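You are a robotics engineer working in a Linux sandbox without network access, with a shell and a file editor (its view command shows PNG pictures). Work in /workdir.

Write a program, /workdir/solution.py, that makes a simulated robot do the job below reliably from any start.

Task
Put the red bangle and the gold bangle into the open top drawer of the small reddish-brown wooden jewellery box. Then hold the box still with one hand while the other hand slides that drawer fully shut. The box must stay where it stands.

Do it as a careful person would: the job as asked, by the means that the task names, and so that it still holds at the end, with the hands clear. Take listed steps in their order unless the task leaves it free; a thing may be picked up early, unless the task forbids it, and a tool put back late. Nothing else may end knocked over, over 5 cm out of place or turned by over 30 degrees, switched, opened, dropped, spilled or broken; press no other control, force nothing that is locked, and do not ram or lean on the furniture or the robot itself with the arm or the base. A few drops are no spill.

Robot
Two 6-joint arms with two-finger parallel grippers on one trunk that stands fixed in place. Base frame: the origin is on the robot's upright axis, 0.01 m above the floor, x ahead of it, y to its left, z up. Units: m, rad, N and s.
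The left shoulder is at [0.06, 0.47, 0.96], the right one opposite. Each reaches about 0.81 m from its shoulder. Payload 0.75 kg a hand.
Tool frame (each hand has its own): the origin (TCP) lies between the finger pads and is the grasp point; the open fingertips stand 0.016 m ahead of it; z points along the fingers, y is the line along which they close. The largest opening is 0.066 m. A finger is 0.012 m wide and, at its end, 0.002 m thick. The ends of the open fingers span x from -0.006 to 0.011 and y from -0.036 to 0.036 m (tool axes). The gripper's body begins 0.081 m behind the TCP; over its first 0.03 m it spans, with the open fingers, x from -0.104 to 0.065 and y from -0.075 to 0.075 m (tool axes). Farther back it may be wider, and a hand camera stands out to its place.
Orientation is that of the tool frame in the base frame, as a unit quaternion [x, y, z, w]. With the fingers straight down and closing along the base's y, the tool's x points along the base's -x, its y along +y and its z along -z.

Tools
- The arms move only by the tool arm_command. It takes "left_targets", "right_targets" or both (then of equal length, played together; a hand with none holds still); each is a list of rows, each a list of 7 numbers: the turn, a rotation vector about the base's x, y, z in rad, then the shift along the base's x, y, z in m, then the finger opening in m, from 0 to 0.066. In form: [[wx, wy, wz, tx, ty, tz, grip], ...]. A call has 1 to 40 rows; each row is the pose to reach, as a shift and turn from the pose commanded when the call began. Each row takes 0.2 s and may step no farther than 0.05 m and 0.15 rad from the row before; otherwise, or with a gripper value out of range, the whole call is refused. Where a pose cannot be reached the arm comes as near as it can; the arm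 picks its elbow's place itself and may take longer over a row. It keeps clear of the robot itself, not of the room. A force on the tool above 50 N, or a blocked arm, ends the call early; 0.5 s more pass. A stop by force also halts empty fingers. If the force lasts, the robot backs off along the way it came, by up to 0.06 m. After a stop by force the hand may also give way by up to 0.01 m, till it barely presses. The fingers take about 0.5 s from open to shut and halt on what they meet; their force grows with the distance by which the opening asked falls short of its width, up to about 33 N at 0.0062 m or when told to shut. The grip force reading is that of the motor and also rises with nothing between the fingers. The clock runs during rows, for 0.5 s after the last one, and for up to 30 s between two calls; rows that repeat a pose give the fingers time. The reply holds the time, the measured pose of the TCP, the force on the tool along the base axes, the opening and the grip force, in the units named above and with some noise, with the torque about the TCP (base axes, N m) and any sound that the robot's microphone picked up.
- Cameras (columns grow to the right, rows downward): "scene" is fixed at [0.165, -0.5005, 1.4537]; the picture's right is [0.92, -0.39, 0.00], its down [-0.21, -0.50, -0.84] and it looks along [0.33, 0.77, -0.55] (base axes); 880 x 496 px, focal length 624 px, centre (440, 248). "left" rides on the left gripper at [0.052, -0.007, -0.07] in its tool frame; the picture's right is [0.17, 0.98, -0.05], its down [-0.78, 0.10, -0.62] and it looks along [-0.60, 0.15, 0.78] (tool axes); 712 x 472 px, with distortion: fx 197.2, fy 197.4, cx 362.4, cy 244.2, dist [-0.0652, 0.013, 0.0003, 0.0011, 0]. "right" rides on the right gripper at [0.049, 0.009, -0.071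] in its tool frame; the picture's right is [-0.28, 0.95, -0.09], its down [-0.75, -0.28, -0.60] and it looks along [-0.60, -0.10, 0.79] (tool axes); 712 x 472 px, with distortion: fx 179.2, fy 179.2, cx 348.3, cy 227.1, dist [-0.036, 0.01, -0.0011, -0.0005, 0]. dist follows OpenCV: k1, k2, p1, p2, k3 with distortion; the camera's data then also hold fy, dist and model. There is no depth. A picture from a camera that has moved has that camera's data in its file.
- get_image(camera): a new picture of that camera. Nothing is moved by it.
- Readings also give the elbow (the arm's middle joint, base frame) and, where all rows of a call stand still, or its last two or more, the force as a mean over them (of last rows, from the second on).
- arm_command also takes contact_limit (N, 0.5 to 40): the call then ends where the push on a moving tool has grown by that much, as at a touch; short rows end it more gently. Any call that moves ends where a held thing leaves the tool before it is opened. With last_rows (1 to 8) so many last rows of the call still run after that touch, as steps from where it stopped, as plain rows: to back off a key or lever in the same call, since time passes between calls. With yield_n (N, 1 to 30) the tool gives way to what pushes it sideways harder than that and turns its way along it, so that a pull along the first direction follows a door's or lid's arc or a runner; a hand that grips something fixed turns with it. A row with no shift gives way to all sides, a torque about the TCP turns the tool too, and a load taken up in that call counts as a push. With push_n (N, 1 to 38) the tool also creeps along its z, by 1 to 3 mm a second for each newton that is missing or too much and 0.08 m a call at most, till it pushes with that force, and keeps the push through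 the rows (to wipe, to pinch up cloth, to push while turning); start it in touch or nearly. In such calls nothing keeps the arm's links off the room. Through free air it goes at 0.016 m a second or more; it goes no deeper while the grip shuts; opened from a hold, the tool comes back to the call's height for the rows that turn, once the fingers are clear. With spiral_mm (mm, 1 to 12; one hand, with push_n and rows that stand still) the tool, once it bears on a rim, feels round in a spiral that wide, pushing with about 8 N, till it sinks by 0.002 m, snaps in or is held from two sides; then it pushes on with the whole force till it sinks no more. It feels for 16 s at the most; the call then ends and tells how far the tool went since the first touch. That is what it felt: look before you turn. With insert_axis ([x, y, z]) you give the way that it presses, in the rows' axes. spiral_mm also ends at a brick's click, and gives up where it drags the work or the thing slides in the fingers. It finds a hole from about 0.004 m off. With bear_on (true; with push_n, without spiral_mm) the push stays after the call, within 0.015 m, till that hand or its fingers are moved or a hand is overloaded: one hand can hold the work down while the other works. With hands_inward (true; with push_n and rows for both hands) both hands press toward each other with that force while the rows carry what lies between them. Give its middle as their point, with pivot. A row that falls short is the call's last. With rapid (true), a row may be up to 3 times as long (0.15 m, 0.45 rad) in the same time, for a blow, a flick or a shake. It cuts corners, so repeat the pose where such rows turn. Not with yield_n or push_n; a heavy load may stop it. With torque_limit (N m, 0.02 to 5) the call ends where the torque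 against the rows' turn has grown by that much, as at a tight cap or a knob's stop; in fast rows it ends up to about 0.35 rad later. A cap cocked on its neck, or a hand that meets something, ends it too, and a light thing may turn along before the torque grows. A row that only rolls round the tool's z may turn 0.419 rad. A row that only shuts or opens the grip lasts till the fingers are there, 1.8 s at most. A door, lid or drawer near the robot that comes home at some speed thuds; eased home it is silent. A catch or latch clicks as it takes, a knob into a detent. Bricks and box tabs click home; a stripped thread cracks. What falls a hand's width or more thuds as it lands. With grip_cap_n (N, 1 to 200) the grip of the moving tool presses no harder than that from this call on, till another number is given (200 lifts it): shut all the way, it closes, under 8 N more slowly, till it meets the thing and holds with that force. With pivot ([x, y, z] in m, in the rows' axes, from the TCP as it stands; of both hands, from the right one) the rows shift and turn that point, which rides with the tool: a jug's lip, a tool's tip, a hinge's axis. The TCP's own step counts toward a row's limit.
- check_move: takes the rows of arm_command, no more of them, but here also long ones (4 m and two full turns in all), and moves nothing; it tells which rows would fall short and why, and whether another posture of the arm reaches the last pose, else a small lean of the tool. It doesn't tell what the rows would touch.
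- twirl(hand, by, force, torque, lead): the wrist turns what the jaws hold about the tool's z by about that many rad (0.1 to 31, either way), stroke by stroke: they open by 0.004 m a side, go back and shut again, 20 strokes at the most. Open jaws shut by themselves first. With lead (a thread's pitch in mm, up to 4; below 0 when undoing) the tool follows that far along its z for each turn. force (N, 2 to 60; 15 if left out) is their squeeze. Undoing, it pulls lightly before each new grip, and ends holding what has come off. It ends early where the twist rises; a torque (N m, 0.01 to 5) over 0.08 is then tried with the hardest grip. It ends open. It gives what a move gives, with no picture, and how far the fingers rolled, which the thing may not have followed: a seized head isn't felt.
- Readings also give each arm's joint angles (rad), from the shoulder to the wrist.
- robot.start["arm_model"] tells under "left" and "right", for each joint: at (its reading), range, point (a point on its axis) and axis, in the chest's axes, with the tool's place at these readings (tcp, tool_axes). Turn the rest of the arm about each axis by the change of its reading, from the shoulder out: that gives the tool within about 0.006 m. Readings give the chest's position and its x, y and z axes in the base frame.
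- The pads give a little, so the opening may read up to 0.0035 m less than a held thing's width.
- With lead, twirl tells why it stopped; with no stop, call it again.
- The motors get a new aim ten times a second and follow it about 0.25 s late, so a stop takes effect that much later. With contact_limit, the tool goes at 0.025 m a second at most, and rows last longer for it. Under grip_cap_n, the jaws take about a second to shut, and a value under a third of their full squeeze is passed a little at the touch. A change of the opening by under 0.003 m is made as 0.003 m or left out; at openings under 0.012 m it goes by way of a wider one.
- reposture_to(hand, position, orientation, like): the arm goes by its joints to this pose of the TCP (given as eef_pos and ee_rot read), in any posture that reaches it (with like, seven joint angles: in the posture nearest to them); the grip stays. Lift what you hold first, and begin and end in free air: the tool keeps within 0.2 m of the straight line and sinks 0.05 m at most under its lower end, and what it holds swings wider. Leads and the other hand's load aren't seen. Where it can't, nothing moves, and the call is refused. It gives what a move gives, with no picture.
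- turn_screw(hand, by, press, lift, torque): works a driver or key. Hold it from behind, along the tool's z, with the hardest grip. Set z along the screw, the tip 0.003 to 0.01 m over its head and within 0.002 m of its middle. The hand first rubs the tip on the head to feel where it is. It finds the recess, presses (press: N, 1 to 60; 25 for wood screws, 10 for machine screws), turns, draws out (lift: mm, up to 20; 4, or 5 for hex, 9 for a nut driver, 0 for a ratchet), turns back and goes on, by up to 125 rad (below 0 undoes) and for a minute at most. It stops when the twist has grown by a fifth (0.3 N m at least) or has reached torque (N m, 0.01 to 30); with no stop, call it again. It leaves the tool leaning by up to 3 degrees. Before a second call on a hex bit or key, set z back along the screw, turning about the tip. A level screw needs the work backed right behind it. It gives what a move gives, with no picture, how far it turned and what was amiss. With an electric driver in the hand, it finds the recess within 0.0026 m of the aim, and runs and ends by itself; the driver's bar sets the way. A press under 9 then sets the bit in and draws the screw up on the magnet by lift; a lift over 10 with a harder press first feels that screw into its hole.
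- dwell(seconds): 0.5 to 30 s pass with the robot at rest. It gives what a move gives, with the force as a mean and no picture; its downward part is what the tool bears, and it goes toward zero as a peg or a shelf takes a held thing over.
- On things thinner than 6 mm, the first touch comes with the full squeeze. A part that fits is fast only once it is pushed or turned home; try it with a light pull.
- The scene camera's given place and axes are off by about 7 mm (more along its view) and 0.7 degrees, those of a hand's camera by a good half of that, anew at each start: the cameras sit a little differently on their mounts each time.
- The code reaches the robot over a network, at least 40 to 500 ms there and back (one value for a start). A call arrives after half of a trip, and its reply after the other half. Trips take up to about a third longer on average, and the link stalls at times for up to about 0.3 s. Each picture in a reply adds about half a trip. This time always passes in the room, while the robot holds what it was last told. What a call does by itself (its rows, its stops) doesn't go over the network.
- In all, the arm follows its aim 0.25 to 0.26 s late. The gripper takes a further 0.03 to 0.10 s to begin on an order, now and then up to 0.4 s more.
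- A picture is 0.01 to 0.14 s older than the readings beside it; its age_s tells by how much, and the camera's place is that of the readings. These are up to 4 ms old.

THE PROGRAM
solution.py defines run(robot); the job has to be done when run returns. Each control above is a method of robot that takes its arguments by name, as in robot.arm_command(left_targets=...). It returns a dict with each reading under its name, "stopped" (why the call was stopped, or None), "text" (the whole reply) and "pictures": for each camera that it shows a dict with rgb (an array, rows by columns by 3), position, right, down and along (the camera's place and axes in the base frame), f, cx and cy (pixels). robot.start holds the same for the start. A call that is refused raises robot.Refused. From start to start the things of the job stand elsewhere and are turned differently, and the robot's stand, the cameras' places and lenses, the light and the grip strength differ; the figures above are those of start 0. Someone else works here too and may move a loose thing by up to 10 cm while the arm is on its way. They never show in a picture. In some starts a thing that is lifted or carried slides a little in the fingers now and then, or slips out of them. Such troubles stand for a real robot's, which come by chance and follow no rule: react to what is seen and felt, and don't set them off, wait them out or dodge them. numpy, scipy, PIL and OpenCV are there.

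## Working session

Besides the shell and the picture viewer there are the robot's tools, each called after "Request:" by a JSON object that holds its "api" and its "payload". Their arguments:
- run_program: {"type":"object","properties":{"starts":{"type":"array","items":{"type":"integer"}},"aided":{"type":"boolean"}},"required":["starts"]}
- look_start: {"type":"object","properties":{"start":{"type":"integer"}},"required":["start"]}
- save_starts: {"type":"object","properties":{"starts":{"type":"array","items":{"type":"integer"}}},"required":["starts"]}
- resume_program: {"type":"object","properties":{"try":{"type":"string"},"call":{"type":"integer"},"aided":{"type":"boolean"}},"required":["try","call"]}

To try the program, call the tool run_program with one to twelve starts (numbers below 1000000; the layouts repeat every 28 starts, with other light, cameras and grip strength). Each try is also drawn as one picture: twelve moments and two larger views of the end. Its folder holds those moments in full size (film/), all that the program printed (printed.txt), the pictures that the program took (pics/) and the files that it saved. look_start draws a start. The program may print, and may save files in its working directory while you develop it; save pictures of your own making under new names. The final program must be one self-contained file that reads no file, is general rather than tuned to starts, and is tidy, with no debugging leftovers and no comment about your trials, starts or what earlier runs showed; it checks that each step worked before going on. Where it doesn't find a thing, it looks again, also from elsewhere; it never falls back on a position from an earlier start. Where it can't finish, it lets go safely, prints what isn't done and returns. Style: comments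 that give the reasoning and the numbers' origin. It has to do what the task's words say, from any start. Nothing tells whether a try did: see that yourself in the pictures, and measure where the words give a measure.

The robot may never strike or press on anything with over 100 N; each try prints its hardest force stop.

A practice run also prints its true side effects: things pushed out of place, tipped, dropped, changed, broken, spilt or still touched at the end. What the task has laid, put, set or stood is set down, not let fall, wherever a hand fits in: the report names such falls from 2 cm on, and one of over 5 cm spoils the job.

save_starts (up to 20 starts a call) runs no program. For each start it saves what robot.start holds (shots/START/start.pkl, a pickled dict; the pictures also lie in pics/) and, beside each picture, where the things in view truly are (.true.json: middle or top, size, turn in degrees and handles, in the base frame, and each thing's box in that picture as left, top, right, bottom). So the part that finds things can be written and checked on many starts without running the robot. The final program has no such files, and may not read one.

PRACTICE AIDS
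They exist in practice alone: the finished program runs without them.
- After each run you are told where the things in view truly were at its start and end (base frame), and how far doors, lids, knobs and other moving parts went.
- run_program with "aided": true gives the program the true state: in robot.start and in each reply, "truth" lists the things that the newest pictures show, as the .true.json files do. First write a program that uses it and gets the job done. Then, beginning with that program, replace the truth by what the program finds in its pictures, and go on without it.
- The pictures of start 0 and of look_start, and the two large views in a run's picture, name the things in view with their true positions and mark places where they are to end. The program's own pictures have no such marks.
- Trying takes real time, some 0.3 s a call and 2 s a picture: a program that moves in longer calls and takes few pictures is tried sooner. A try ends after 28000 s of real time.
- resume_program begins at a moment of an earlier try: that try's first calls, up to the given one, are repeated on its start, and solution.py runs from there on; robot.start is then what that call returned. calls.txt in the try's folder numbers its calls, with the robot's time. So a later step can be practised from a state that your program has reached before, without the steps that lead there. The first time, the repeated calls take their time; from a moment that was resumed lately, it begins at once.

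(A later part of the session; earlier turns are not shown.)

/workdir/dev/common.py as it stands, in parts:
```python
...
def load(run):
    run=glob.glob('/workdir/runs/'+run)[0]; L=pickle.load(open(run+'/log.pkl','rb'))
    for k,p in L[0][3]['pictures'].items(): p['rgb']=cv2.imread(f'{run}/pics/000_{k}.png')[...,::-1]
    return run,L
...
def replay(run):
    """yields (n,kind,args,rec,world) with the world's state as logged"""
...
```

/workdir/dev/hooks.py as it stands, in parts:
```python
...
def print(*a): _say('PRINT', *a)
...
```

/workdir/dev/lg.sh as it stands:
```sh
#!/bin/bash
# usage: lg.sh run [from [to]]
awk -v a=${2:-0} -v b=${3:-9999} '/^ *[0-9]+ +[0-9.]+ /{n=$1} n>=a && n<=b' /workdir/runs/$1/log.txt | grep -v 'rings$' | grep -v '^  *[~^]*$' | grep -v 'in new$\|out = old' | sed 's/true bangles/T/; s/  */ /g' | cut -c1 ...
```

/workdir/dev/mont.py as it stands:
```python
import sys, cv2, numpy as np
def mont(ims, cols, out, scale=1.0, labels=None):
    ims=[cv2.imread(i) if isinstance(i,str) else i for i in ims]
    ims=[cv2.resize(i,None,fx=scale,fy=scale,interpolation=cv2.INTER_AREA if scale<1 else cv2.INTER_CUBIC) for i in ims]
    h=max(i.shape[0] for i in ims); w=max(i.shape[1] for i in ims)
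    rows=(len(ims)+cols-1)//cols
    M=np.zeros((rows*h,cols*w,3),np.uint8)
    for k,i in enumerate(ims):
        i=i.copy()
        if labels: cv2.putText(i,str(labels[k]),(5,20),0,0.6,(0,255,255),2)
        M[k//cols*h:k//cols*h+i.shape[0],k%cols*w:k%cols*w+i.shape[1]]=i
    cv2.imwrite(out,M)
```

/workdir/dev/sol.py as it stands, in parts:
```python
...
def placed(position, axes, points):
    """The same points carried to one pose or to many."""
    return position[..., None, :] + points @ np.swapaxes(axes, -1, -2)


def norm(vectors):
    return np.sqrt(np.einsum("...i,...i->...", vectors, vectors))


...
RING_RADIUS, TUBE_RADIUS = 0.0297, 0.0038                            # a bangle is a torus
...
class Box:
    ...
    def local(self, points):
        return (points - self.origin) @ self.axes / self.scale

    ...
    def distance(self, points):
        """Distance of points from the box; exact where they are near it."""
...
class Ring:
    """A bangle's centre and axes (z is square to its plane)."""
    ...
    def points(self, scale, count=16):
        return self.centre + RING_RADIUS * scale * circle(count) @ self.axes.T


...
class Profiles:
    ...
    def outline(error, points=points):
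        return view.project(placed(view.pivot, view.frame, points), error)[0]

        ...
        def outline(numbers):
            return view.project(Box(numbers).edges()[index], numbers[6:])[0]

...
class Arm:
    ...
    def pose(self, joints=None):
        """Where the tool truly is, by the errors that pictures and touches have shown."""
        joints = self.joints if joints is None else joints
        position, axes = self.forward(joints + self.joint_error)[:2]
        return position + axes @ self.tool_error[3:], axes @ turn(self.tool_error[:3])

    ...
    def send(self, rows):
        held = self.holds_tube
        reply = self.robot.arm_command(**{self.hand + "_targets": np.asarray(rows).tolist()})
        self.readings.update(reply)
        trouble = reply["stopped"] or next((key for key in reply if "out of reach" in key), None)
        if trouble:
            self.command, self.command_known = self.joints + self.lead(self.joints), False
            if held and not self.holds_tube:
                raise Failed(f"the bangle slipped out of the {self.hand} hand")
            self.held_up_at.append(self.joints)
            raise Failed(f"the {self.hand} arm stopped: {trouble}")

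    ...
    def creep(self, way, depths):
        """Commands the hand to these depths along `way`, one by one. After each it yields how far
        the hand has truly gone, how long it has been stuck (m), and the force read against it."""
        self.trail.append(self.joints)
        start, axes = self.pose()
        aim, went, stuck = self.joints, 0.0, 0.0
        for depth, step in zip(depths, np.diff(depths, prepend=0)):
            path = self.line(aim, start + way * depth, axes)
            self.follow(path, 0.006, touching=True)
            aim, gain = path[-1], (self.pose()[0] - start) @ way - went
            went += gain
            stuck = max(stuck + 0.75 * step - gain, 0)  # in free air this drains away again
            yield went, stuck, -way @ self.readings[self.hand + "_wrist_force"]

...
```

```bash
cd /workdir && grep -h " push " runs/017_start55/log.txt runs/017_start52/log.txt; W=200 dev/lg.sh 017_start52 130 181 | grep -v "rings\|fingers"; sed -n '/^def fit_box/,/^def fit_fingers/p' parts/p3_vision.py
```

```text
145 178.6   push right 118.9 10.5/0.0/15 22.0/0.0/16 34.0/0.0/15 45.7/0.0/16 57.2/0.0/17 69.8/0.0/17 81.8/0.0/17 93.9/0.0/20 95.6/0.0/19 97.0/0.0/19 97.7/0.4/19 100.4/0.0/20 101.2/0.4/20 102.4/0.3/20 104.3/0.0/20 106.1/0.0/20 107.0/0.2/20 108.9/0.0/20 110.9/0.0/20 112.2/0.0/19 113.9/0.0/19 115.4/0.0/20 116.9/0.0/21 117.6/0.5/25 118.4/0.8/24 120.5/0.0/25 121.5/0.1/26 122.8/0.0/25 124.2/0.0/26 126.4/0.0/26 126.4/1.1/26 127.7/0.9/26 130.3/0.0/26 132.4/0.0/27 
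136 176.1   push right 114.8 11.2/0.0/10 22.9/0.0/11 33.8/0.0/11 45.0/0.0/11 56.1/0.0/12 68.4/0.0/11 79.1/0.0/12 90.3/0.0/13 92.7/0.0/14 93.6/0.2/14 95.3/0.0/13 96.1/0.3/13 97.9/0.0/14 100.0/0.0/14 100.6/0.5/15 101.9/0.3/13 103.6/0.0/14 105.1/0.0/15 106.9/0.0/14 107.8/0.2/14 110.2/0.0/14 111.2/0.1/13 111.9/0.6/18 111.7/1.9/21 
175 230.9   push right 14.2 0.7/0.0/12 3.4/0.0/13 3.6/0.9/13 5.3/0.3/13 6.0/0.7/13 8.3/0.0/13 9.5/0.0/14 9.7/0.9/14 10.2/1.5/17 9.7/3.1/18 
136 176.1 push right 114.8 11.2/0.0/10 22.9/0.0/11 33.8/0.0/11 45.0/0.0/11 56.1/0.0/12 68.4/0.0/11 79.1/0.0/12 90.3/0.0/13 92.7/0.0/14 93.6/0.2/14 95.3/0.0/13 96.1/0.3/13 97.9/0.0/14 100.0/0.0/14 100.
137 180.2 back right [1 -1 1] open 0.0
138 183.0 back left [-1 -2 1] open 0.0
139 187.3 travel left [1 -0 0] q [-1.30 -0.20 1.44 0.00 1.89 -0.00] bias [-0 2 1 -1 1 3] open 0.0
140 189.3 travel right [-3 2 -2] q [0.45 0.42 1.26 0.65 0.86 -0.69] bias [1 1 -5 -3 1 8] open 0.0
141 189.3 view right ok 0.74 73 boxerr [3.6 1.0 -0.7 0.7 -0.9 4.2] cam [1.5 0.2 -2.2 1.5 -3.5 1.7] T [-42 14 152]t0 [32 13 152]t0
141 189.3 PRINT Trouble: the drawer is not seen to be shut
141 189.3 == clear_hands
142 194.4 travel right [0 -0 0] q [1.30 -0.21 1.44 -0.01 1.89 0.01] bias [-1 5 -7 0 5 3] open 0.0
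143 194.4 view scene ok 0.75 103 boxerr [3.6 0.8 -0.9 0.4 -0.9 2.6] cam [-0.4 0.2 -0.5 0.2 2.1 -19.9] T [-43 14 153]t0 [32 14 153]t0
143 194.4 == shut_drawer
144 201.5 travel left [-1 1 -3] q [-0.77 0.83 0.52 -0.04 1.06 0.03] bias [-1 2 -3 -0 0 1] open 0.0
145 201.5 view left ok 0.66 44 boxerr [3.3 1.2 -0.9 0.4 -0.9 2.7] cam [-1.7 1.0 -0.2 -0.7 2.7 3.0] T [-42 14 153]t0 [33 13 153]t0
146 202.9 glide left [0 1 -0] F [24 -23 8]
147 208.4 travel right [-1 -0 -0] q [0.45 0.70 1.19 1.31 0.64 0.06] bias [0 5 -7 1 3 1] open 0.0
148 208.4 view right ok 0.80 39 boxerr [3.4 1.0 -1.1 0.5 -0.9 2.7] cam [1.9 -0.8 -2.0 -0.1 -8.2 3.2] T [-42 14 153]t0 [33 14 153]t0
149 209.6 glide right [-0 1 -1] F [-14 -8 1]
165 222.8 feel left exp 11.5 went 8.3 1.4/0.9/9 5.9/0.0/8 8.3/0.0/8 8.4/2.1/9 7.7/5.1/9 7.8/7.3/10 8.7/8.7/9 8.7/10.8/11 8.6/13.2/12 8.7/15.3/11 9.0/17.3/13 7.8/20.7/14 7.7/23.1/14 8.0/25.1/15 8.9/26.
175 230.9 push right 14.2 0.7/0.0/12 3.4/0.0/13 3.6/0.9/13 5.3/0.3/13 6.0/0.7/13 8.3/0.0/13 9.5/0.0/14 9.7/0.9/14 10.2/1.5/17 9.7/3.1/18 
176 232.8 back right [3 -1 2] open 0.0
177 235.2 back left [-0 1 -1] open 0.0
178 240.1 travel left [-0 -2 2] q [-1.31 -0.20 1.43 0.00 1.90 -0.01] bias [2 2 -3 -0 1 1] open 0.0
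179 243.9 travel right [-2 0 -0] q [0.71 0.45 0.93 0.13 1.23 0.04] bias [1 6 -11 -1 7 1] open 0.0
180 243.9 view right ok 0.57 60 boxerr [3.3 -1.3 -1.2 1.1 -0.9 -1.2] cam [1.5 -1.2 -2.2 -4.4 1.0 3.8] T
180 243.9 == clear_hands
181 248.0 travel right [1 -1 2] q [1.30 -0.20 1.44 -0.01 1.90 -0.01] bias [1 9 -10 3 6 7] open 0.0
181 248.0 PRINT Done.
181 248.0 real 449 cpu 21
def fit_box(view, prior, prior_cov):
    """Fits twelve numbers, the box's pose and the camera's error, to one picture.

    Returns them, their information matrix, the share of the outline that lies on fitting
    edges, and the number of outline points in sight.
    """
    state = prior.copy()
    for starts, reach in ((150, 45), (20, 15), (1, 8)):
        index, pixels, normals, zoom, sides = visible_edges(view, Box(state), state[6:])
        outline_points = sides[0] != sides[1]
        if outline_points.sum() < 12:
            return prior, np.zeros((12, 12)), 0.0, 0
        profiles = Profiles(view, pixels, normals, np.clip(0.0006 * zoom, 1, 3), reach)
        rows = np.arange(len(index))
        one, two = likeness(profiles.beside(-3)), likeness(profiles.beside(3))
        suits = one[rows, :, sides[0]] * two[rows, :, sides[1]]
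        # The box's colour on the outer side of its outline speaks against a step.
        for inner, outer, colour in ((*sides, two), (*sides[::-1], one)):
            suits *= 1 - 0.6 * colour[rows, :, inner] * (outline_points & (outer == OTHER))[:, None]
        # Creases within one material are rounded and shiny, so they count less.
        strength = profiles.steps * (0.25 + 0.75 * suits) * np.where(outline_points, 1, 0.25)[:, None]

        def outline(numbers):
            return view.project(Box(numbers).edges()[index], numbers[6:])[0]

        change, information, support = align(profiles, strength, profiles.jacobian(outline, state),
                                             prior - state, prior_cov, starts)
        state = state + change
    return state, information, support[outline_points].mean(), outline_points.sum()


def box_guesses(view, cast, count=4):
    """Rough poses of the box, from anywhere in the arms' reach: a plain top of its wood's colour
    with edges round it and the lining's colour before one long side. `cast` is how much too
    blue the picture is supposed to be."""
    blurred = cv2.GaussianBlur(view.colours, (0, 0), 2)
    like = likeness(blurred + (0, 0, cast))
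    edges = np.hypot(*[norm(cv2.Sobel(blurred, -1, *order) * CONTRAST) for order in ((1, 0), (0, 1))])
    edges = cv2.GaussianBlur(ramp(edges / 8, 0.02, 0.1), (0, 0), 2)
    top = combinations((-0.08, -0.03, 0.03, 0.08), (-0.055, 0, 0.055), [HEIGHT]).T
    tray = combinations((-0.06, -0.02, 0.02, 0.06), (-0.135, -0.1), [TRAY_Z[1]]).T
    rim = EDGE_POINTS[:, 2] >= FRONT_Z[1]
    rim = (EDGE_POINTS - np.outer(EDGE_SLIDES, (0, FULL_TRAVEL, 0)))[rim][::4]
    x, y, yaw, scale = combinations(np.arange(0.3, 0.85, 0.0125), np.arange(-0.6, 0.6, 0.0125),
                                    [0], (0.96, 1.04, 1.12))
    poses = np.stack([x, y, DRESSER_HEIGHT * scale - 0.01, yaw, scale, x * 0 + FULL_TRAVEL], 1)

    def mean_of(image, points):
        points = poses[:, None, :3] + poses[:, 4, None, None] * (points @ about("z", -poses[:, 3]))
        pixels, inside = view.project(points)
        column, row = np.moveaxis(np.clip(pixels.round().astype(int), 0, view.size - 1), -1, 0)
        return np.where(inside & view.unmasked(pixels), image[row, column], 0.25).mean(1)

    plain_wood = like[..., WOOD] * (1 - 0.7 * like[..., LINING]) * (1 - edges)
    poses = poses[np.argsort(-mean_of(plain_wood, 0.05 * circle(8) + HEIGHT * UP))[:1500]]
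    yaws = np.radians(np.arange(-180, 180, 10))
    poses = np.repeat(poses, len(yaws), 0)
    poses[:, 3] = np.resize(yaws, len(poses))
    score = mean_of(plain_wood, top) + mean_of(like[..., LINING], tray) + 1.5 * mean_of(edges, rim)
    guesses = []
    for _ in range(count):
        best = poses[score.argmax()]
        guesses.append(best)
        score[(norm(poses[:, :2] - best[:2]) < 0.04) & (np.cos(poses[:, 3] - best[3]) > 0.95)] = -1
    return guesses
```

```bash
cd /workdir && sed -n '/^class Profiles/,/^def fit_box/p' parts/p3_vision.py; cat dev/common.py; ls dev; grep -n "FULL_TRAVEL" parts/*.py
```

```text
class Profiles:
    """The colours along short lines across an expected outline, and the steps in them."""

    def __init__(self, view, pixels, normals, pitch, reach):
        self.normals, self.pitch, self.reach = normals, pitch, reach
        self.offsets = np.arange(-reach, reach + 1)
        across = (normals * pitch[:, None])[:, None]
        along = across[..., ::-1] * (1, -1)
        lines = pixels[:, None] + self.offsets[:, None] * across
        self.colours = np.mean([view.sample(lines + s * along) for s in (-2, -1, 0, 1, 2)], 0)
        self.usable = view.unmasked(lines) & ((lines > 1) & (lines < view.size - 2)).all(-1)
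        slope = ndimage.gaussian_filter1d(self.colours, 1.0, 1, order=1, mode="nearest")
        slope = norm(slope * CONTRAST)
        before, after = np.roll(slope, 1, 1), np.roll(slope, -1, 1)
        peak = (slope >= before) & (slope > after) & self.usable
        self.steps = peak * slope ** 2 / (slope ** 2 + 0.06 ** 2)  # wood grain stays under 0.06
        bend = np.minimum(before + after - 2 * slope, -1e-6)
        self.places = self.offsets + peak * 0.5 * (before - after) / bend

    def beside(self, offset):
        """The colours this many steps farther along each line."""
        return self.colours[:, np.clip(self.offsets + self.reach + offset, 0, 2 * self.reach)]

    def jacobian(self, outline, state):
        """How far each point of outline(state) moves along its line, per unit of the state."""
        here = outline(state)
        moves = [outline(state + 1e-5 * way) - here for way in np.eye(len(state))]
        return (np.array(moves) * self.normals).sum(-1).T / (1e-5 * self.pitch[:, None])


def align(profiles, strength, jacobian, prior_offset, prior_cov, starts):
    """The change of state that lays an outline on the picture's edges.

    Neighbouring edges make false minima, so many starts drawn from the prior are pulled toward
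    nearby edges with a shrinking capture range, and the one with the best support wins.
    Returns the change, its information matrix and each point's support (0 to 1).
    """
    # Neighbouring points share the model's errors, so each counts only as one with an error of
    # three steps would.
    point_weight = 1 / 3.0 ** 2
    prior = np.linalg.inv(prior_cov)
    draws = np.random.default_rng(0).standard_normal((starts, len(prior)))
    states = prior_offset + draws @ np.linalg.cholesky(prior_cov).T
    states[0] = 0
    rows = np.arange(len(jacobian))
    outer = jacobian[:, :, None] * jacobian[:, None]
    for width in (6.0, 4.0, 2.5, 1.5) if starts > 1 else (2.0, 1.5):
        kernel = np.exp(-0.5 * (np.subtract.outer(profiles.offsets, profiles.offsets) / width) ** 2)
        kernel[:, [0, -1]] = 0
        near = strength @ kernel
        target = (strength * profiles.places) @ kernel / (near + 1e-9)
        for _ in range(4):
            at = np.clip((states @ jacobian.T).round().astype(int) + profiles.reach,
                         0, 2 * profiles.reach)
            support = np.minimum(near[rows, at], 1)
            weight = point_weight * support / (support + 0.3)
            information = np.tensordot(weight, outer, 1)
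            pull = (weight * target[rows, at]) @ jacobian + prior @ prior_offset
            states = np.linalg.solve(information + prior, pull[..., None])[..., 0]
    off = states - prior_offset
    best = np.argmax(support.sum(1) - 0.5 * np.einsum("si,ij,sj->s", off, prior, off))
    return states[best], information[best], support[best]


def fit_fingers(view, opening):
    """The error of a hand camera's place on its mount, from where the open fingers appear, and
    the share of their outline that lies on edges."""
    points, ways, within = finger_edges(opening)

    def outline(error, points=points):
        return view.project(placed(view.pivot, view.frame, points), error)[0]

    error, cov = np.zeros(6), np.diag(np.repeat((0.007, 0.0035), 3) ** 2)  # the task's figures
    for starts, reach in ((100, 40), (1, 8)):
        pixels = outline(error)
        normals = unit(outline(error, points + 0.001 * ways) - pixels)[:, ::-1] * (1, -1)
        normals *= np.sign((normals * (pixels - outline(error, within))).sum(1, keepdims=True))
        profiles = Profiles(view, pixels, normals, np.ones(len(pixels)), reach)
        # The fingers are greyer than what lies behind them.
        greyer = norm(profiles.beside(3)[..., 1:]) - norm(profiles.beside(-3)[..., 1:])
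        change, _, support = align(profiles, profiles.steps * ramp(greyer, -0.3, 0.1).clip(0.5),
                                   profiles.jacobian(outline, error), -error, cov, starts)
        error = error + change
    return error, support.mean()


# ---------------------------------------------------------------- finding the box

def visible_edges(view, box, error):
    """The box's edge points in sight: indices, pixels, normals, pixels per metre, and the
    materials on their two sides."""
    eye = view.true_pose(error)[0]
    points = box.edges()
    pixels, inside = view.project(points, error)
    index = np.flatnonzero(inside & view.unmasked(pixels) & ~box.hides(eye, points))
    points, pixels, ways = points[index], pixels[index], EDGE_WAYS[index] @ box.axes.T
    aside = 0.0015 * unit(np.cross(ways, points - eye))
    along = unit(view.project(points + 0.001 * ways, error)[0] - pixels)
    across = view.project(points + aside, error)[0] - pixels
    across -= along * (across * along).sum(-1, keepdims=True)
    sides = [box.first_hit(eye, points + side * aside)[1] for side in (-1, 1)]
    return index, pixels, unit(across), norm(across) / 0.0015, sides


def fit_box(view, prior, prior_cov):
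import sys,glob,pickle,json,time,os
sys.path.insert(0,'/workdir/dev')
src=''.join(open(f).read() for f in sorted(glob.glob('/workdir/parts/p*.py')))
open('/workdir/dev/sol.py','w').write(src)
import sol
from sol import *
from mont import mont
from tab import truth
np.set_printoptions(linewidth=200,suppress=True,precision=3)
def truebox(things):
    if isinstance(things,dict): things=[things['jewelry chest'],things['jewelry chest top drawer']]
    b=[t for t in things if t['name']=='jewelry chest'][0]; d=[t for t in things if t['name']=='jewelry chest top drawer'][0]
    k=sum(b['size'])/(.197+.146+.191); h=np.array(d['handles'][0])-b['centre']
    return np.array([*b['centre'][:2],b['foot_top_z'][0],(np.radians(b['yaw'])+np.arctan2(h[0],-h[1]))/2,k,d['now']/k])
def rpose(r,h): return np.array(r[h+'_eef_pos']),Rotation.from_quat(r[h+'_ee_rot']).as_matrix()
def overlay(view,rgb,box,err,z=1,crop=None):
    im=cv2.resize(np.ascontiguousarray(rgb[...,::-1]),None,fx=z,fy=z,interpolation=cv2.INTER_CUBIC)
    cs,_=cv2.findContours(cv2.resize(view.robot_mask,None,fx=z,fy=z),cv2.RETR_LIST,cv2.CHAIN_APPROX_NONE); cv2.drawContours(im,cs,-1,(255,128,0),1)
    idx,px,n,zoom,sides=visible_edges(view,box,err)
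    for p,a,b in zip(px,*sides):
        cv2.circle(im,tuple((((p+.5)*z-.5)*8).round().astype(int).tolist()),10,(0,255,0) if a!=b else (0,255,255),-1,cv2.LINE_AA,3)
    if crop:
        c=((view.project(box.world([0,-.04,.11]),err)[0])*z).astype(int); im=cv2.getRectSubPix(im,(crop,crop),(float(c[0]),float(c[1])))
    return im
def handviews(path):
    log=pickle.load(open(path,'rb')); last=log[0][1]; tb=truebox(last['truth'])
    for t,r in log:
        if 'time' in r: last=r
        for h,p in r.get('pictures',{}).items():
            if h!='scene':
                P,R=rpose(last,h); v=View(h,p,P,R)
                v.mask_out([P+o@R.T for o in hand_outline(last[h+'_opening'],(.05,0,-.07))[:5]]); v.robot_mask=cv2.dilate(v.robot_mask,np.ones((15,15),np.uint8))
                v.rgb=p['rgb']; v.reading=last
                yield v,tb
class Fake:
    def __init__(s,d): s.start=d
def load(run):
    run=glob.glob('/workdir/runs/'+run)[0]; L=pickle.load(open(run+'/log.pkl','rb'))
    for k,p in L[0][3]['pictures'].items(): p['rgb']=cv2.imread(f'{run}/pics/000_{k}.png')[...,::-1]
    return run,L
def views(run,only=None):
    run,L=load(run); pics={}
    for n,kind,k,r in L:
        if kind=='get_image': pics[n]=r['pictures'][k['camera']]
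        if kind=='view' and (only is None or n in only):
            p=dict(pics[n]); f=sorted(glob.glob(f'{run}/pics/*.png'),key=lambda x:int(os.path.basename(x).split('_')[0]))[2+len(pics)]; p['rgb']=cv2.imread(f)[...,::-1]
            v=View(k['name'],p,r['pivot'],r['frame']); v.robot_mask=cv2.imdecode(r['mask'],0); v.error=r['error']; v.rgb=p['rgb']; v.n=n; v.rec=r; v.box=Box(r['state'][0])
            if 'cam' in r: v.position,v.axes=r['cam']
            yield v
def replay(run):
    """yields (n,kind,args,rec,world) with the world's state as logged"""
    run,L=load(run); w=World(Fake(L[0][3]))
    for n,kind,k,r in L[1:]:
        if 'time' in r: w.arms['left'].readings.update(r)
        if kind=='view':
            w.state=r['state'].copy() if len(r['state'])==8 else np.delete(r['state'],[4,8],0); w.box=Box(w.state[0])
            for h,row in HAND_ROW.items(): w.arms[h].joint_error=w.state[row].copy(); w.arms[h].tool_error=w.state[row+1]+w.state[row+2]
        yield n,kind,k,r,w
def rawviews(run):
    """every picture of a run as a View with masks, with the world at that time"""
    d=glob.glob('/workdir/runs/'+run)[0]; files=sorted(glob.glob(f'{d}/pics/*.png'),key=lambda x:int(os.path.basename(x).split('_')[0])); i=2
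    for n,kind,k,r,w in replay(run):
        if kind=='get_image':
            i+=1; name=k['camera']; p=dict(r['pictures'][name]); p['rgb']=cv2.imread(files[i])[...,::-1]
            w.robot.get_image=lambda camera:{'pictures':{camera:p}}
            v=w.picture(name); v.rgb=p['rgb']; v.n=n; yield v,w
def world_at(run,n0):
    """the world after call n0, with bangles, bare table and the held ring"""
    vs={v.n:v for v in views(run) if v.n<=n0}; held=None
    for n,kind,k,r,w in replay(run):
        if n>n0: break
        if kind=='view':
            w.note_bare_table(vs[n]); w.note_bangles(vs[n]); keep=(w.state.copy(),dict(w.arms['left'].readings))
        if kind=='held': p,R=r['pose']; held=Ring((r['centre']-p)@R,R.T@r['axes'])
    w.arms['left'].readings.update(keep[1])
    return w,held
an0.py
an1.py
build.sh
common.py
ed.py
hooks.py
kin0.py
lg.sh
lib0.py
m1.png
m2.png
mont.py
ov.sh
reach.py
show.py
sol.py
t_acc.py
t_acc2.py
t_arr.py
t_carry.py
t_col.py
t_crop.py
t_dims.py
t_err.py
t_filter.py
t_fing.py
t_hand.py
t_held.py
t_hold.py
t_joint.py
t_k.py
t_moved.py
t_plan.py
t_rf.py
t_rf2.py
t_ring.py
t_rise.py
t_route.py
t_rs.py
t_scene.py
t_slip.py
tab.py
parts/p2_model.py:15:FULL_TRAVEL = 0.098
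parts/p3_vision.py:239:    rim = (EDGE_POINTS - np.outer(EDGE_SLIDES, (0, FULL_TRAVEL, 0)))[rim][::4]
parts/p3_vision.py:242:    poses = np.stack([x, y, DRESSER_HEIGHT * scale - 0.01, yaw, scale, x * 0 + FULL_TRAVEL], 1)
```

```bash
cd /workdir && cat dev/show.py; python dev/show.py 017_start44:49,71
```

```text
from common import *
ims=[];lab=[]
ov=os.environ.get('OV','1')=='1'
for a in sys.argv[1:]:
    run,ns=a.split(':')
    for v in views(run,list(map(int,ns.split(',')))):
        im=overlay(v,v.rgb,v.box,v.error) if ov else np.ascontiguousarray(v.rgb[...,::-1])
        ims.append(cv2.resize(im,None,fx=640/im.shape[1],fy=640/im.shape[1],interpolation=cv2.INTER_AREA)); lab.append(run+':%d'%v.n)
mont(ims,min(3,len(ims)) if len(ims)!=4 else 2,'/workdir/dev/m1.png',1,lab)
```

View /workdir/dev/m1.png

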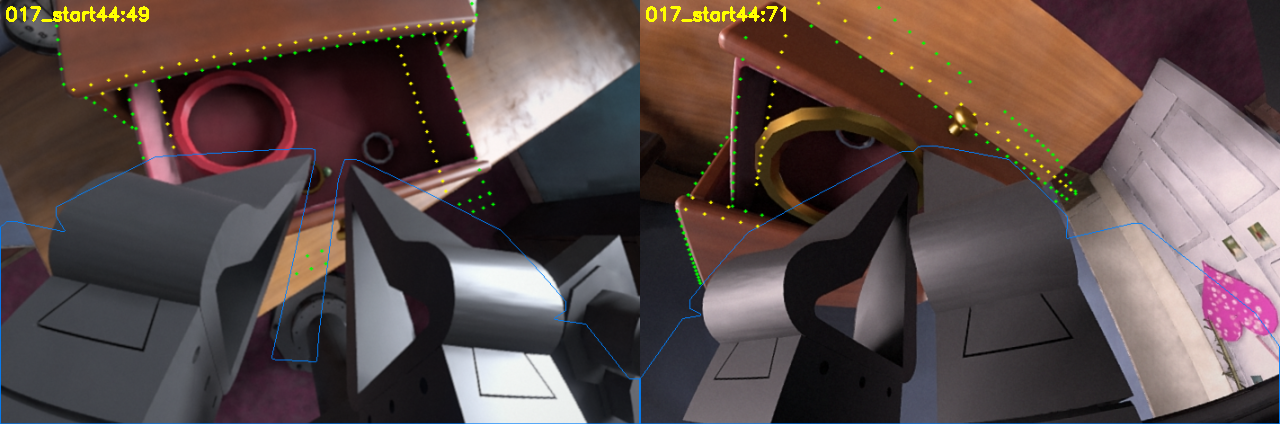

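```bash
cd /workdir && cat > dev/t_nudge.py <<'E'
from common import *
# change of the true drawer travel and box pose over each set-down, with the model's clearance on the way
import re
for d in sorted(glob.glob('/workdir/runs/'+sys.argv[1])):
    if not os.path.exists(d+'/log.pkl'): continue
    txt=open(d+'/log.txt').read().splitlines()
    lays=[(int(l.split()[0]),l) for l in txt if ' lay tilt' in l]
    L=pickle.load(open(d+'/log.pkl','rb'))
    vs=[(n,r) for n,kind,k,r in L if kind=='view' and r['tb'] is not None]
    for n,l in lays:
        a=[r for m,r in vs if m<=n]; b=[r for m,r in vs if m>n]
        if not b: continue
        dd=(b[0]['tb']-a[-1]['tb'])*[1e3,1e3,1e3,57.3,100,1e3]
        if abs(dd[5])>.6 or norm(dd[:2])>1.5 or len(sys.argv)>2: print(os.path.basename(d),l[10:],dd[[0,1,3,5]].round(1))
E
OMP_NUM_THREADS=1 python dev/t_nudge.py '01[0-7]*'; sed -n '/^def leading_point/,/def passing_cost/p' parts/p7_plan.py
```

```text
011_start1 lay tilt 50 tip 9 [-39 -77 167] [-1.   0.   0.  -4.6]
011_start13 lay tilt 31 tip 0 [39 -87 150] [ 0.   0.   0.  -1.8]
011_start13 lay tilt 39 tip 2 [-39 -93 151] [ 0.   0.   0.  -4.6]
011_start19 lay tilt 28 tip 0 [39 -82 150] [-1.   0.   0.  -1.1]
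011_start6 lay tilt 34 tip 0 [39 -84 150] [ 0.   0.   0.  -1.6]
011_start7 lay tilt 37 tip 7 [39 -83 153] [ 0.   0.   0.  -1.2]
011_start7 lay tilt 27 tip 0 [-39 -83 150] [ 0.   0.   0.  -2.9]
011_start8 lay tilt 37 tip 1 [39 -86 150] [ 0.   0.   0.  -3.2]
011_start9 lay tilt 25 tip 14 [-39 -84 157] [ 0.   0.   0.  -3.7]
011_start9 lay tilt 37 tip 5 [39 -82 153] [ 0.   0.   0.  -1.1]
012_start1 lay tilt 43 tip 7 [-39 -76 161] [ 0.   0.   0.  -0.9]
012_start14 lay tilt 39 tip 16 [-39 -87 158] [ 0.  0.  0. -1.]
012_start18 lay tilt 43 tip 7 [39 -82 153] [ 0.   0.   0.  -0.8]
012_start20 lay tilt 40 tip 12 [-39 -75 156] [ 0.  0.  0. -1.]
012_start22 lay tilt 41 tip 12 [-39 -86 164] [ 0.   0.   0.  -3.5]
013_start1 lay tilt 49 tip 14 [-39 -76 165] [ 0.   0.   0.  -3.7]
013_start1 lay tilt 44 tip 3 [-39 -74 164] [ 0.   0.   0.  -2.8]
013_start10 lay tilt 36 tip 2 [39 -84 151] [ 0.   0.   0.  -1.2]
013_start10 lay tilt 27 tip 1 [-39 -85 150] [ 0.   0.   0.  -2.1]
013_start14 lay tilt 48 tip 7 [-39 -87 161] [ 0.   0.   0.  -0.9]
013_start15 lay tilt 37 tip 0 [-39 -85 150] [ 0.   0.   0.  -0.9]
013_start18 lay tilt 28 tip 2 [39 -84 151] [ 0.   0.   0.  -3.7]
013_start24 lay tilt 37 tip 9 [-39 -85 155] [ 0.   0.   0.  -0.9]
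013_start26 lay tilt 31 tip 14 [-39 -83 157] [ 0.   0.   0.  -1.7]
013_start26 lay tilt 36 tip 0 [39 -83 150] [ 0.   0.   0.  -0.8]
014_start30 lay tilt 36 tip 4 [-39 -85 152] [ 0.   0.   0.  -0.7]
014_start30 lay tilt 38 tip 1 [39 -85 150] [ 0.   0.   0.  -2.1]
014_start31 lay tilt 29 tip 3 [39 -82 151] [ 0.  0.  0. -2.]
014_start39 lay tilt 15 tip 0 [39 -86 150] [ 0.   0.   0.  -1.8]
014_start39 lay tilt 19 tip 0 [-39 -86 150] [ 0.   0.   0.  -2.7]
014_start41 lay tilt 37 tip 8 [-39 -86 154] [ 0.   0.   0.  -1.3]
014_start42 lay tilt 44 tip 7 [-39 -84 161] [ 0.   0.   0.  -2.5]
014_start47 lay tilt 26 tip 0 [39 -84 150] [ 0.   0.   0.  -1.9]
014_start47 lay tilt 16 tip 1 [-39 -83 150] [ 0.   0.   0.  -3.8]
014_start49 lay tilt 34 tip 0 [-39 -86 150] [ 0.  0.  0. -2.]
014_start49 lay tilt 16 tip 1 [39 -86 150] [ 0.   0.   0.  -3.1]
016_start28 lay tilt 28 tip 2 [-39 -87 151] [ 0.   0.   0.  -0.7]
016_start31 lay tilt 31 tip 0 [39 -82 150] [ 0.   0.   0.  -2.4]
016_start31 lay tilt 41 tip 0 [-39 -80 150] [ 0.   0.   0.  -1.3]
016_start33 lay tilt 37 tip 2 [39 -83 151] [ 0.   0.   0.  -2.8]
016_start34 lay tilt 27 tip 0 [-39 -84 150] [ 0.   0.   0.  -1.4]
016_start47 lay tilt 16 tip 1 [-39 -85 150] [ 0.   0.   0.  -1.2]
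017_start36 lay tilt 34 tip 3 [-39 -83 151] [ 0.   0.   0.  -0.7]
017_start38 lay tilt 37 tip 0 [39 -85 150] [ 0.   0.   0.  -2.4]
017_start38 lay tilt 28 tip 3 [-39 -85 152] [ 0.   0.   0.  -1.2]
017_start40 lay tilt 37 tip 0 [39 -83 150] [ 0.  0.  0. -1.]
017_start43 lay tilt 38 tip 0 [39 -92 150] [ 0.   0.   0.  -1.9]
017_start44 lay tilt 48 tip 14 [-39 -86 157] [  0.    0.    0.  -18.8]
017_start52 lay tilt 38 tip 3 [-39 -85 152] [ 0.   0.   0.  -1.9]
017_start53 lay tilt 33 tip 0 [39 -84 150] [ 0.   0.   0.  -3.1]
def leading_point(axes, way):
    """The point of the fingertips that touches first along `way`, in the tool's frame."""
    slant = np.clip((axes[..., 0] @ way) / 0.3, -1, 1)
    return TIP + np.multiply.outer(slant, (TIP_HALF, 0, 0))


def touching_at(point, axes, way):
    """The tool's position when its fingertips, moving along `way`, touch at this point."""
    return point - turned(axes, leading_point(axes, way))


def fingertip(arm):
    """The lowest point of this hand's fingertips."""
    position, axes = arm.pose()
    return position + axes @ leading_point(axes, -UP)


@dataclass
class Grasp:
    """A pinch of a bangle: the tool's pose, the bangle in the tool's frame, and the shift from
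    there to where the hand comes from."""
    cost: float
    arm: Arm
    position: np.ndarray
    axes: np.ndarray
    held: Ring
    way_out: np.ndarray


class Planner:
    """Costs of poses and ways for one arm; `alone` supposes that the other one has gone home."""

    def __init__(self, world, arm, alone=False):
        self.arm, self.box = arm, world.box
        self.tall, self.low = world.unknown_ground()
        other = world.other(arm)
        joints = other.home if alone else other.joints
        self.other = self.body(other, joints[None], other.opening)[0][0]

    @staticmethod
    def body(arm, joints, opening):
        """Points of the hand and the links at these joints, their radii, and how far each is
        from the fingertips."""
        hand = np.vstack(arm.outline(opening))
        elbow, wrist = arm.forward(joints)[2:]
        links = np.r_[np.linspace(elbow, wrist, 8), np.linspace(elbow, arm.shoulder, 8)[1:5]]
        points = np.concatenate([placed(*arm.pose(joints), hand), links.swapaxes(0, 1)], 1)
        from_tips = block_distance(hand, TIP - (0, opening / 2, 0), TIP + (0, opening / 2, 0))
        return (points, np.r_[np.zeros(len(hand)), np.full(len(links), LINK_RADIUS)],
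                np.r_[from_tips, np.ones(len(links))])

    def strain(self, joints):
        """The cost of each pose by its nearness to the joints' stops, and to poses at which the
        arm has been held up. A straight elbow counts double: there, friction reads as a force
        large enough to stop the arm."""
        room = np.minimum(joints - self.arm.stops[0], self.arm.stops[1] - joints) - RESERVE
        nearness = ramp(room, np.array([0.2, 0.15, 0.45, 0.3, 0.2, 0.15]), 0)
        cost = nearness ** 2 @ (1, 1, 2, 1, 1, 5) + BARRED * (room.min(-1) < 0)
        return cost + sum(5 * ramp(norm((joints - pose) * LEVER), 0.1, 0.03)
                          for pose in self.arm.held_up_at)

    def crowding(self, joints, opening, held=None, touching=False, margin=0.0, box=None):
        """The cost of each pose by its nearness to the box, the table, the robot's stand and the
        other arm, and by its reaching over unknown ground."""
        arm, box = self.arm, box or self.box
        points, radius, from_tips = self.body(arm, joints, opening)
        # The hand's direction is less sure than its fingertips' place, so the room that a point
        # wants grows with its distance from them.
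        flank = np.clip(0.2 * (from_tips - 0.015), 0, 0.028) + margin
        wanted = flank if touching else np.minimum(0.006 + 0.15 * from_tips, 0.028) + margin
        if held:
            ring = placed(*arm.pose(joints), held.points(box.scale))
            points = np.concatenate([points, ring], 1)
            radius, flank, wanted = (np.pad(each, (0, ring.shape[1]), constant_values=value)
                                     for each, value in ((radius, TUBE_RADIUS * box.scale),
                                                         (flank, margin), (wanted, 0.005 + margin)))
        height = points[..., 2] - box.table - radius
        shares = np.array([
            ((box.distance(points) - radius)[:, wanted > 0.003] / wanted[wanted > 0.003]).min(1),
            (height[:, flank > 0.003] / flank[flank > 0.003]).min(1),
            block_distance(points, *STAND).min(1) / 0.04,
            self.gap(points[:, ::-3], self.other) / 0.04]).clip(-1, 2)
        cells = cells_of(points)
        unknown = self.tall[cells] + self.low[cells] * (height < HEIGHT * box.scale)
        cost = (8 * np.maximum(1 - shares, 0) ** 2 + 0.5 * ramp(shares, 2, 1)).sum(0)
        return cost + 40 * unknown.max(1) + BARRED * (shares.min(0) < 0.2)

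    def cost(self, joints, opening, **how):
        cost = self.strain(joints)
        reached = cost < BARRED
        if reached.any():
            cost[reached] += self.crowding(joints[reached], opening, **how)
        return cost

    @staticmethod
    def gap(bodies, other):
        """Each body's distance from another one, less a link's radius; 0.1 m at most."""
        gaps = np.full(bodies.shape[:2], 0.1 + LINK_RADIUS)
        near = block_distance(bodies, other.min(0), other.max(0)) < gaps
        gaps[near] = np.minimum(KDTree(other).query(bodies[near])[0], gaps[near])
        return gaps.min(1) - LINK_RADIUS

    def path_cost(self, positions, axes, opening, least=0.0, **how):
        """The highest cost along straight moves through these positions, `least` at least.
        The first position only says where the moves begin."""
        cost = least + np.zeros(len(axes))
        for start, end in zip(positions, positions[1:]):
            free = cost < BARRED
            if free.any():
                before, joints = (self.arm.solve(each[free], axes[free]) for each in (start, end))
                whirl = np.abs(joints - before).max(1)  # a nearly straight wrist swings round
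                cost[free] = np.maximum(cost[free], self.cost(joints, opening, **how)
                                        + 3 * ramp(whirl, 0.4, 0.9) + BARRED * (whirl > 0.9))
        return cost

    def vias(self, ends, held, count=150):
        """Free poses for a way between two ends: above it, level with the higher end, drawn
        back, and round either end."""
        arm, random = self.arm, np.random.default_rng(0)

        def between(one, two):
            return one + random.uniform(-0.2, 1.2, (count, 1)).clip(0, 1) * (two - one)

        def leaning(position, axes):  # fingers that lean outward reach farther
            sideways = about("z", arm.heading_to(position))[..., 1]
            lean = random.uniform(-0.5, 0.1, (count, 1))
            return arm.solve(position, turn(sideways * lean) @ axes)

        places, axes = arm.pose(ends)
        above = leaning(between(*places) + random.uniform(0, 0.2, (count, 1)) * UP,
                        arm.pose(between(*ends))[1])
        level = between(*places) + random.normal(0, 0.03, (count, 3))
        level[:, 2] = places[:, 2].max() + 0.003
        level = arm.solve(level, arm.pose(between(ends.mean(0), ends[1]))[1])
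        drawn_back = np.c_[between(*ends)[:, :3], between(*ends)[:, 3:]]
        raised, folded = random.uniform(0, 0.7, (2, count))
        drawn_back[:, [1, 2, 4]] += np.c_[-raised - folded / 2, folded,
                                          (raised - folded / 2) * random.random(count)]
        around = [leaning(place + random.normal((0, 0, 0.04), 0.05, (count, 3)), each)
                  for place, each in zip(places, axes)]
        chosen = []
        for poses in [above, level, drawn_back] + around:
            poses = poses[self.strain(poses) < BARRED]
            if len(poses):
                cost, barred = self.passing_cost(poses, ends, held)
                order = np.argsort(cost // 6, kind="stable")[:18]
                chosen += list(poses[order[~barred[order]]])
        return chosen

    def passing_cost(self, poses, ends, held):
```

```bash
cd /workdir && cat parts/p2_model.py; ls runs/017_start44/film
```

```text
# ---------------------------------------------------------------- shapes

# The box's proportions, measured from pictures of it, for a box 0.197 m wide. Its true size is
# fitted as a scale, which the bangles share. Axes: x to the right as one faces the drawers,
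# y toward the back, z up; the origin is the middle of its foot.
HALF_W, HALF_D, HEIGHT = 0.0983, 0.0735, 0.191
BOARD = 0.0065
SIDE_Y = -0.069                                                       # the top juts out beyond
FRONT_X, FRONT_Y, FRONT_Z = 0.0846, (-0.0738, -0.0676), (0.141, 0.178)  # top drawer's front, shut
TRAY_X, TRAY_Y, TRAY_Z = 0.0787, (-0.064, 0.057), (0.146, 0.1746)     # its inside, floor to rim
TRAY_UNDER = 0.140
TRINKETS_Y = -0.027                                                   # finger rings lie up to here
LINING_WALL = 0.0037
KNOB_Z = 0.160
FULL_TRAVEL = 0.098
RING_RADIUS, TUBE_RADIUS = 0.0297, 0.0038                            # a bangle is a torus
# The dresser grows with the box: its top is this high at scale 1, give or take the robot's
# stand. That only guides the first search; the cameras and the fingers measure the height.
DRESSER_HEIGHT = 0.774
OTHER, WOOD, LINING = 0, 1, 2


def box_blocks():
    """The box as blocks: rows of x, y and z ranges, material, and 1 if part of the drawer."""
    inner, under = HALF_W - BOARD, HEIGHT - BOARD
    outer, bottom = TRAY_X + LINING_WALL, TRAY_UNDER
    return np.array([
        (-HALF_W, HALF_W, -HALF_D, HALF_D, under, HEIGHT, WOOD, 0),
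        (-HALF_W, -inner, SIDE_Y, HALF_D, 0, under, WOOD, 0),
        (inner, HALF_W, SIDE_Y, HALF_D, 0, under, WOOD, 0),
        (-inner, inner, HALF_D - BOARD, HALF_D, 0, under, WOOD, 0),
        (-inner, inner, FRONT_Y[0], HALF_D, 0, TRAY_UNDER - 0.002, WOOD, 0),
        (-FRONT_X, FRONT_X, *FRONT_Y, *FRONT_Z, WOOD, 1),
        (-outer, outer, FRONT_Y[1], TRAY_Y[1], bottom, TRAY_Z[0], LINING, 1),
        (-outer, -TRAY_X, FRONT_Y[1], TRAY_Y[1], *TRAY_Z, LINING, 1),
        (TRAY_X, outer, FRONT_Y[1], TRAY_Y[1], *TRAY_Z, LINING, 1),
        (-outer, outer, FRONT_Y[1], TRAY_Y[0], *TRAY_Z, LINING, 1),
        (-outer, outer, TRAY_Y[1], TRAY_Y[1] + LINING_WALL, bottom, TRAY_Z[1], LINING, 1),
        (-0.06, 0.06, TRAY_Y[0], TRINKETS_Y, TRAY_Z[0], TRAY_Z[0] + 0.006, LINING, 1),
        (-0.006, 0.006, FRONT_Y[0] - 0.014, FRONT_Y[0], KNOB_Z - 0.006, KNOB_Z + 0.006, OTHER, 1)])


def box_edges(spacing=0.007):
    """Points on the box's telling edges: place, direction, and 1 if part of the drawer."""
    lines = []
    for y in (-HALF_D, HALF_D):
        lines.append(((-HALF_W, y, HEIGHT), (HALF_W, y, HEIGHT), 0))
    lines.append(((-HALF_W, -HALF_D, HEIGHT - BOARD), (HALF_W, -HALF_D, HEIGHT - BOARD), 0))
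    lines.append(((-HALF_W, HALF_D, 0), (HALF_W, HALF_D, 0), 0))
    for y, z in itertools.product(FRONT_Y, FRONT_Z):
        lines.append(((-FRONT_X, y, z), (FRONT_X, y, z), 1))
    for side in (-1, 1):
        x = side * HALF_W
        lines += [((x, -HALF_D, z), (x, HALF_D, z), 0) for z in (0, HEIGHT)]
        lines += [((x, y, 0), (x, y, HEIGHT - BOARD), 0) for y in (SIDE_Y, HALF_D)]
        x = side * FRONT_X
        lines += [((x, y, FRONT_Z[0]), (x, y, FRONT_Z[1]), 1) for y in FRONT_Y]
        outer = TRAY_X + LINING_WALL
        for x, z in ((outer, TRAY_Z[1]), (outer, TRAY_UNDER), (TRAY_X, TRAY_Z[0])):
            lines.append(((side * x, TRAY_Y[0], z), (side * x, TRAY_Y[1], z), 1))
    rows = []
    for start, end, slides in lines:
        span = np.subtract(end, start)
        count = round(norm(span) / spacing)
        rows += [np.r_[start + span * (i + 0.5) / count, unit(span), slides] for i in range(count)]
    rows = np.array(rows)
    return rows[:, :3], rows[:, 3:6], rows[:, 6]


BLOCKS = box_blocks()
EDGE_POINTS, EDGE_WAYS, EDGE_SLIDES = box_edges()


class Box:
    """The jewellery box at a pose: x, y, z of its foot, yaw, scale, drawer travel (unscaled)."""

    def __init__(self, pose):
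        self.origin = np.array(pose[:3])
        self.yaw, self.scale, self.travel = pose[3:6]
        self.axes = about("z", self.yaw)
        self.table = self.origin[2]
        self.pull = np.array([0, -self.travel, 0])
        self.low = BLOCKS[:, 0:6:2] + np.outer(BLOCKS[:, 7], self.pull)
        self.high = BLOCKS[:, 1:6:2] + np.outer(BLOCKS[:, 7], self.pull)

    def world(self, points):
        return self.origin + self.scale * np.asarray(points) @ self.axes.T

    def local(self, points):
        return (points - self.origin) @ self.axes / self.scale

    def level_under(self, point):
        """The unscaled height of what a thing lying here rests on: the table or the box's top."""
        return HEIGHT * (self.local(point)[2] > TRAY_Z[1])

    def edges(self):
        return self.world(EDGE_POINTS + np.outer(EDGE_SLIDES, self.pull))

    def first_hit(self, eye, points):
        """For sight lines to the points: the share of the way at which each meets the box
        (infinite if it never does) and the material there."""
        enter = block_entry(self.local(eye), self.local(points), self.low, self.high)
        share, material = enter.min(1), BLOCKS[enter.argmin(1), 6]
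        if self.travel < 0.02:  # the lining is then in the dark
            material[material == LINING] = WOOD
        return share, np.where(np.isfinite(share), material, OTHER).astype(int)

    def may_hide(self, eye, points, margin=0.0):
        """Whether sight lines come near the box at all; much quicker than `hides`."""
        low, high = self.low.min(0) - margin, self.high.max(0) + margin
        enter = block_entry(self.local(eye), self.local(points), low[None], high[None])
        return (enter[:, 0] < 1) | (block_distance(self.local(eye), low, high) <= 0)

    def hides(self, eye, points):
        hidden = self.may_hide(eye, points)
        points = points[hidden]
        hidden[hidden] = (1 - self.first_hit(eye, points)[0]) * norm(points - eye) > 0.001
        return hidden

    def distance(self, points):
        """Distance of points from the box; exact where they are near it."""
        points = self.local(points)
        gap = block_distance(points, self.low.min(0), self.high.max(0))
        near = gap < 0.04
        gap[near] = np.min([block_distance(points[near], low, high)
                            for low, high in zip(self.low, self.high)], 0)
        return self.scale * gap


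class Ring:
    """A bangle's centre and axes (z is square to its plane)."""

    def __init__(self, centre, axes=np.eye(3)):
        self.centre, self.axes = centre, axes

    def points(self, scale, count=16):
        return self.centre + RING_RADIUS * scale * circle(count) @ self.axes.T


# The hand, in its tool frame: the task's figures, and the outline seen in pictures of it.
TIP = np.array([0.004, 0.0, 0.016])   # middle of the fingers' ends
TIP_HALF = 0.005
WIDE_OPEN = 0.066
STAND = (-0.3, -0.6, 0.0), (0.18, 0.6, 0.835)  # the board that carries both arms, from pictures


@functools.lru_cache
def hand_outline(opening, camera):
    """Points on the edges of the hand's convex parts. The two fingers come first."""
    # Each part is a stack of rectangles: z, x from, x to, y from, y to.
    x, y, z = camera
    half = opening / 2
    fingers = [[(TIP[2], TIP[0] - TIP_HALF, TIP[0] + TIP_HALF, side * half, side * (half + 0.002)),
                (-0.040, -0.027, 0.027, side * half, side * (half + 0.023)),
                (-0.055, -0.027, 0.027, side * half, side * (half + 0.026))] for side in (-1, 1)]
    slides = [[(-0.055, -0.022, 0.022, side * half, side * (half + 0.036)),
               (-0.081, -0.022, 0.022, side * half, side * (half + 0.042))] for side in (-1, 1)]
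    rail = [(-0.081, -0.030, 0.030, -0.075, 0.075), (-0.095, -0.030, 0.030, -0.075, 0.075)]
    wrist = [(-0.095, -0.032, 0.026, -0.030, 0.030), (-0.215, -0.030, 0.030, -0.030, 0.030)]
    housing = [(-0.096, -0.106, -0.070, -0.023, 0.023), (-0.135, -0.112, -0.030, -0.023, 0.023)]
    lens = [(z + 0.005, x - 0.004, x + 0.012, y - 0.01, y + 0.01),
            (z - 0.018, x - 0.020, x + 0.015, y - 0.01, y + 0.01)]
    outlines = []
    for part in fingers + slides + [rail, wrist, housing, lens]:
        spacing = 0.007 if part in fingers else 0.02
        points = set()
        for one, two in zip(part, part[1:]):
            for z, x0, x1, y0, y1 in np.linspace(one, two, 2 + int((one[0] - two[0]) / spacing)):
                points.update(itertools.product(
                    np.linspace(x0, x1, 2 + int((x1 - x0) / 0.035)),
                    np.linspace(y0, y1, 2 + int(abs(y1 - y0) / 0.035)), [z]))
        outlines.append(np.array(sorted(points)))
    return outlines


def finger_edges(opening):
    """Points on the outline of the fingers' last 3 cm as the hand's camera sees it, their
    directions, and for each a point within the finger."""
    rows = []
    for side in (-1, 1):
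        end = TIP + (0, side * (opening / 2 + 0.0005), 0)
        back = np.linspace(0.002, 0.032, 16)
        for start, way, lengths in (((-TIP_HALF, 0, 0), (-0.15, 0, -1), back),
                                    ((TIP_HALF, side * 0.001, 0), (0.245, side * 0.335, -1), back),
                                    ((0, 0, 0), (1, 0, 0), np.linspace(-0.003, 0.003, 5))):
            for point in end + start + np.outer(lengths, way):
                within = end + (0, side * 0.001, -0.004) + (point - end) * (0, 0.5, 1)
                rows.append((point, way, within))
    return np.swapaxes(rows, 0, 1)


00_0s.png
01_16s.png
02_38s.png
03_60s.png
04_77s.png
05_101s.png
06_121s.png
07_142s.png
08_159s.png
09_192s.png
10_230s.png
11_262s.png
```

```bash
cd /workdir && cat > dev/t_clear.py <<'E'
from common import *
run,a,b=sys.argv[1],int(sys.argv[2]),int(sys.argv[3]); hand=sys.argv[4]
held=None
for n,kind,k,r,w in replay(run):
    if kind=='held': p,R=r['pose']; held=Ring((r['centre']-p)@R,R.T@r['axes'])
    if kind=='arm_command' and a<=n<=b:
        arm=w.arms[hand]; box=w.box
        P,R=arm.pose(); pts=placed(P,R,np.vstack(arm.outline(arm.opening))); d=box.distance(pts); i=d.argmin()
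        ring=placed(P,R,held.points(box.scale)); dr=box.distance(ring)-TUBE_RADIUS*box.scale; j=dr.argmin()
        print(n,'tcp',(box.local(P)*1e3).round(),'hand %.1f'%(d[i]*1e3),(box.local(pts[i])*1e3).round(),((pts[i]-P)@R*1e3).round(),'ring %.1f'%(dr[j]*1e3),(box.local(ring[j])*1e3).round(),'z',(R[:,2]@box.axes).round(2),np.round(np.array(r[hand+'_wrist_force'])@box.axes))
E
OMP_NUM_THREADS=1 python dev/t_clear.py 017_start44 35 48 left; python - <<'E'
import cv2
im=cv2.imread('/workdir/runs/017_start44/film/04_77s.png'); print(im.shape)
cv2.imwrite('/workdir/dev/m1.png',im)
E
```

```text
35 tcp [ -17. -141.  208.] hand 30.6 [ -11. -154.  204.] [-10.  12.  -3.] ring 17.0 [ -38. -152.  193.] z [ 0.36  0.56 -0.75] [-21. -20.  -9.]
37 tcp [ -14. -137.  210.] hand 34.2 [ -40. -155.  208.] [-18. -19. -21.] ring 20.0 [ -44. -149.  194.] z [ 0.33  0.66 -0.67] [25. 22.  6.]
38 tcp [ -15. -129.  179.] hand 5.5 [ -54. -162.  182.] [-27. -26. -40.] ring 6.8 [ -69. -107.  167.] z [ 0.32  0.67 -0.67] [3. 2. 6.]
39 tcp [ -15. -118.  178.] hand 9.4 [ -27. -160.  185.] [-27.   3. -40.] ring 5.8 [-34. -73. 175.] z [ 0.32  0.67 -0.67] [-19. -19.  -6.]
40 tcp [ -15. -103.  176.] hand 16.4 [  -7. -152.  187.] [-27.  26. -40.] ring 7.2 [-23. -63. 174.] z [ 0.33  0.66 -0.67] [-21. -21.  -6.]
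41 tcp [ -15. -102.  174.] hand 15.1 [  -7. -151.  184.] [-27.  26. -40.] ring 7.5 [-68. -80. 161.] z [ 0.33  0.66 -0.67] [2. 3. 1.]
42 tcp [ -15. -101.  171.] hand 12.9 [  -8. -154.  184.] [-27.  27. -45.] ring 4.6 [ -55. -109.  154.] z [ 0.32  0.67 -0.67] [22. 21.  6.]
43 tcp [ -15. -102.  169.] hand 11.3 [  -8. -154.  182.] [-27.  27. -45.] ring 2.9 [ -55. -110.  152.] z [ 0.33  0.66 -0.67] [26. 23.  5.]
44 tcp [ -15. -101.  168.] hand 11.0 [  -8. -153.  181.] [-27.  27. -45.] ring 1.5 [ -55. -109.  151.] z [ 0.33  0.66 -0.67] [25. 23.  5.]
45 tcp [ -15. -101.  168.] hand 10.7 [  -8. -154.  181.] [-27.  27. -45.] ring 1.0 [ -55. -109.  151.] z [ 0.33  0.67 -0.67] [25. 23.  7.]
46 tcp [-16. -99. 168.] hand 11.9 [-16. -88. 157.] [-1. -5. 16.] ring 1.3 [ -56. -108.  151.] z [ 0.33  0.67 -0.66] [ 3.  3. -4.]
47 tcp [-16. -99. 169.] hand 9.3 [ -74. -134.  182.] [-22. -44. -55.] ring 1.8 [ -56. -107.  151.] z [ 0.33  0.67 -0.66] [10. 10.  5.]
48 tcp [ -15. -144.  206.] hand 26.7 [  -3. -153.  200.] [-7. 15.  4.] ring 17.2 [ -36. -154.  194.] z [ 0.36  0.57 -0.74] [-21. -19.  -9.]
(400, 640, 3)
```

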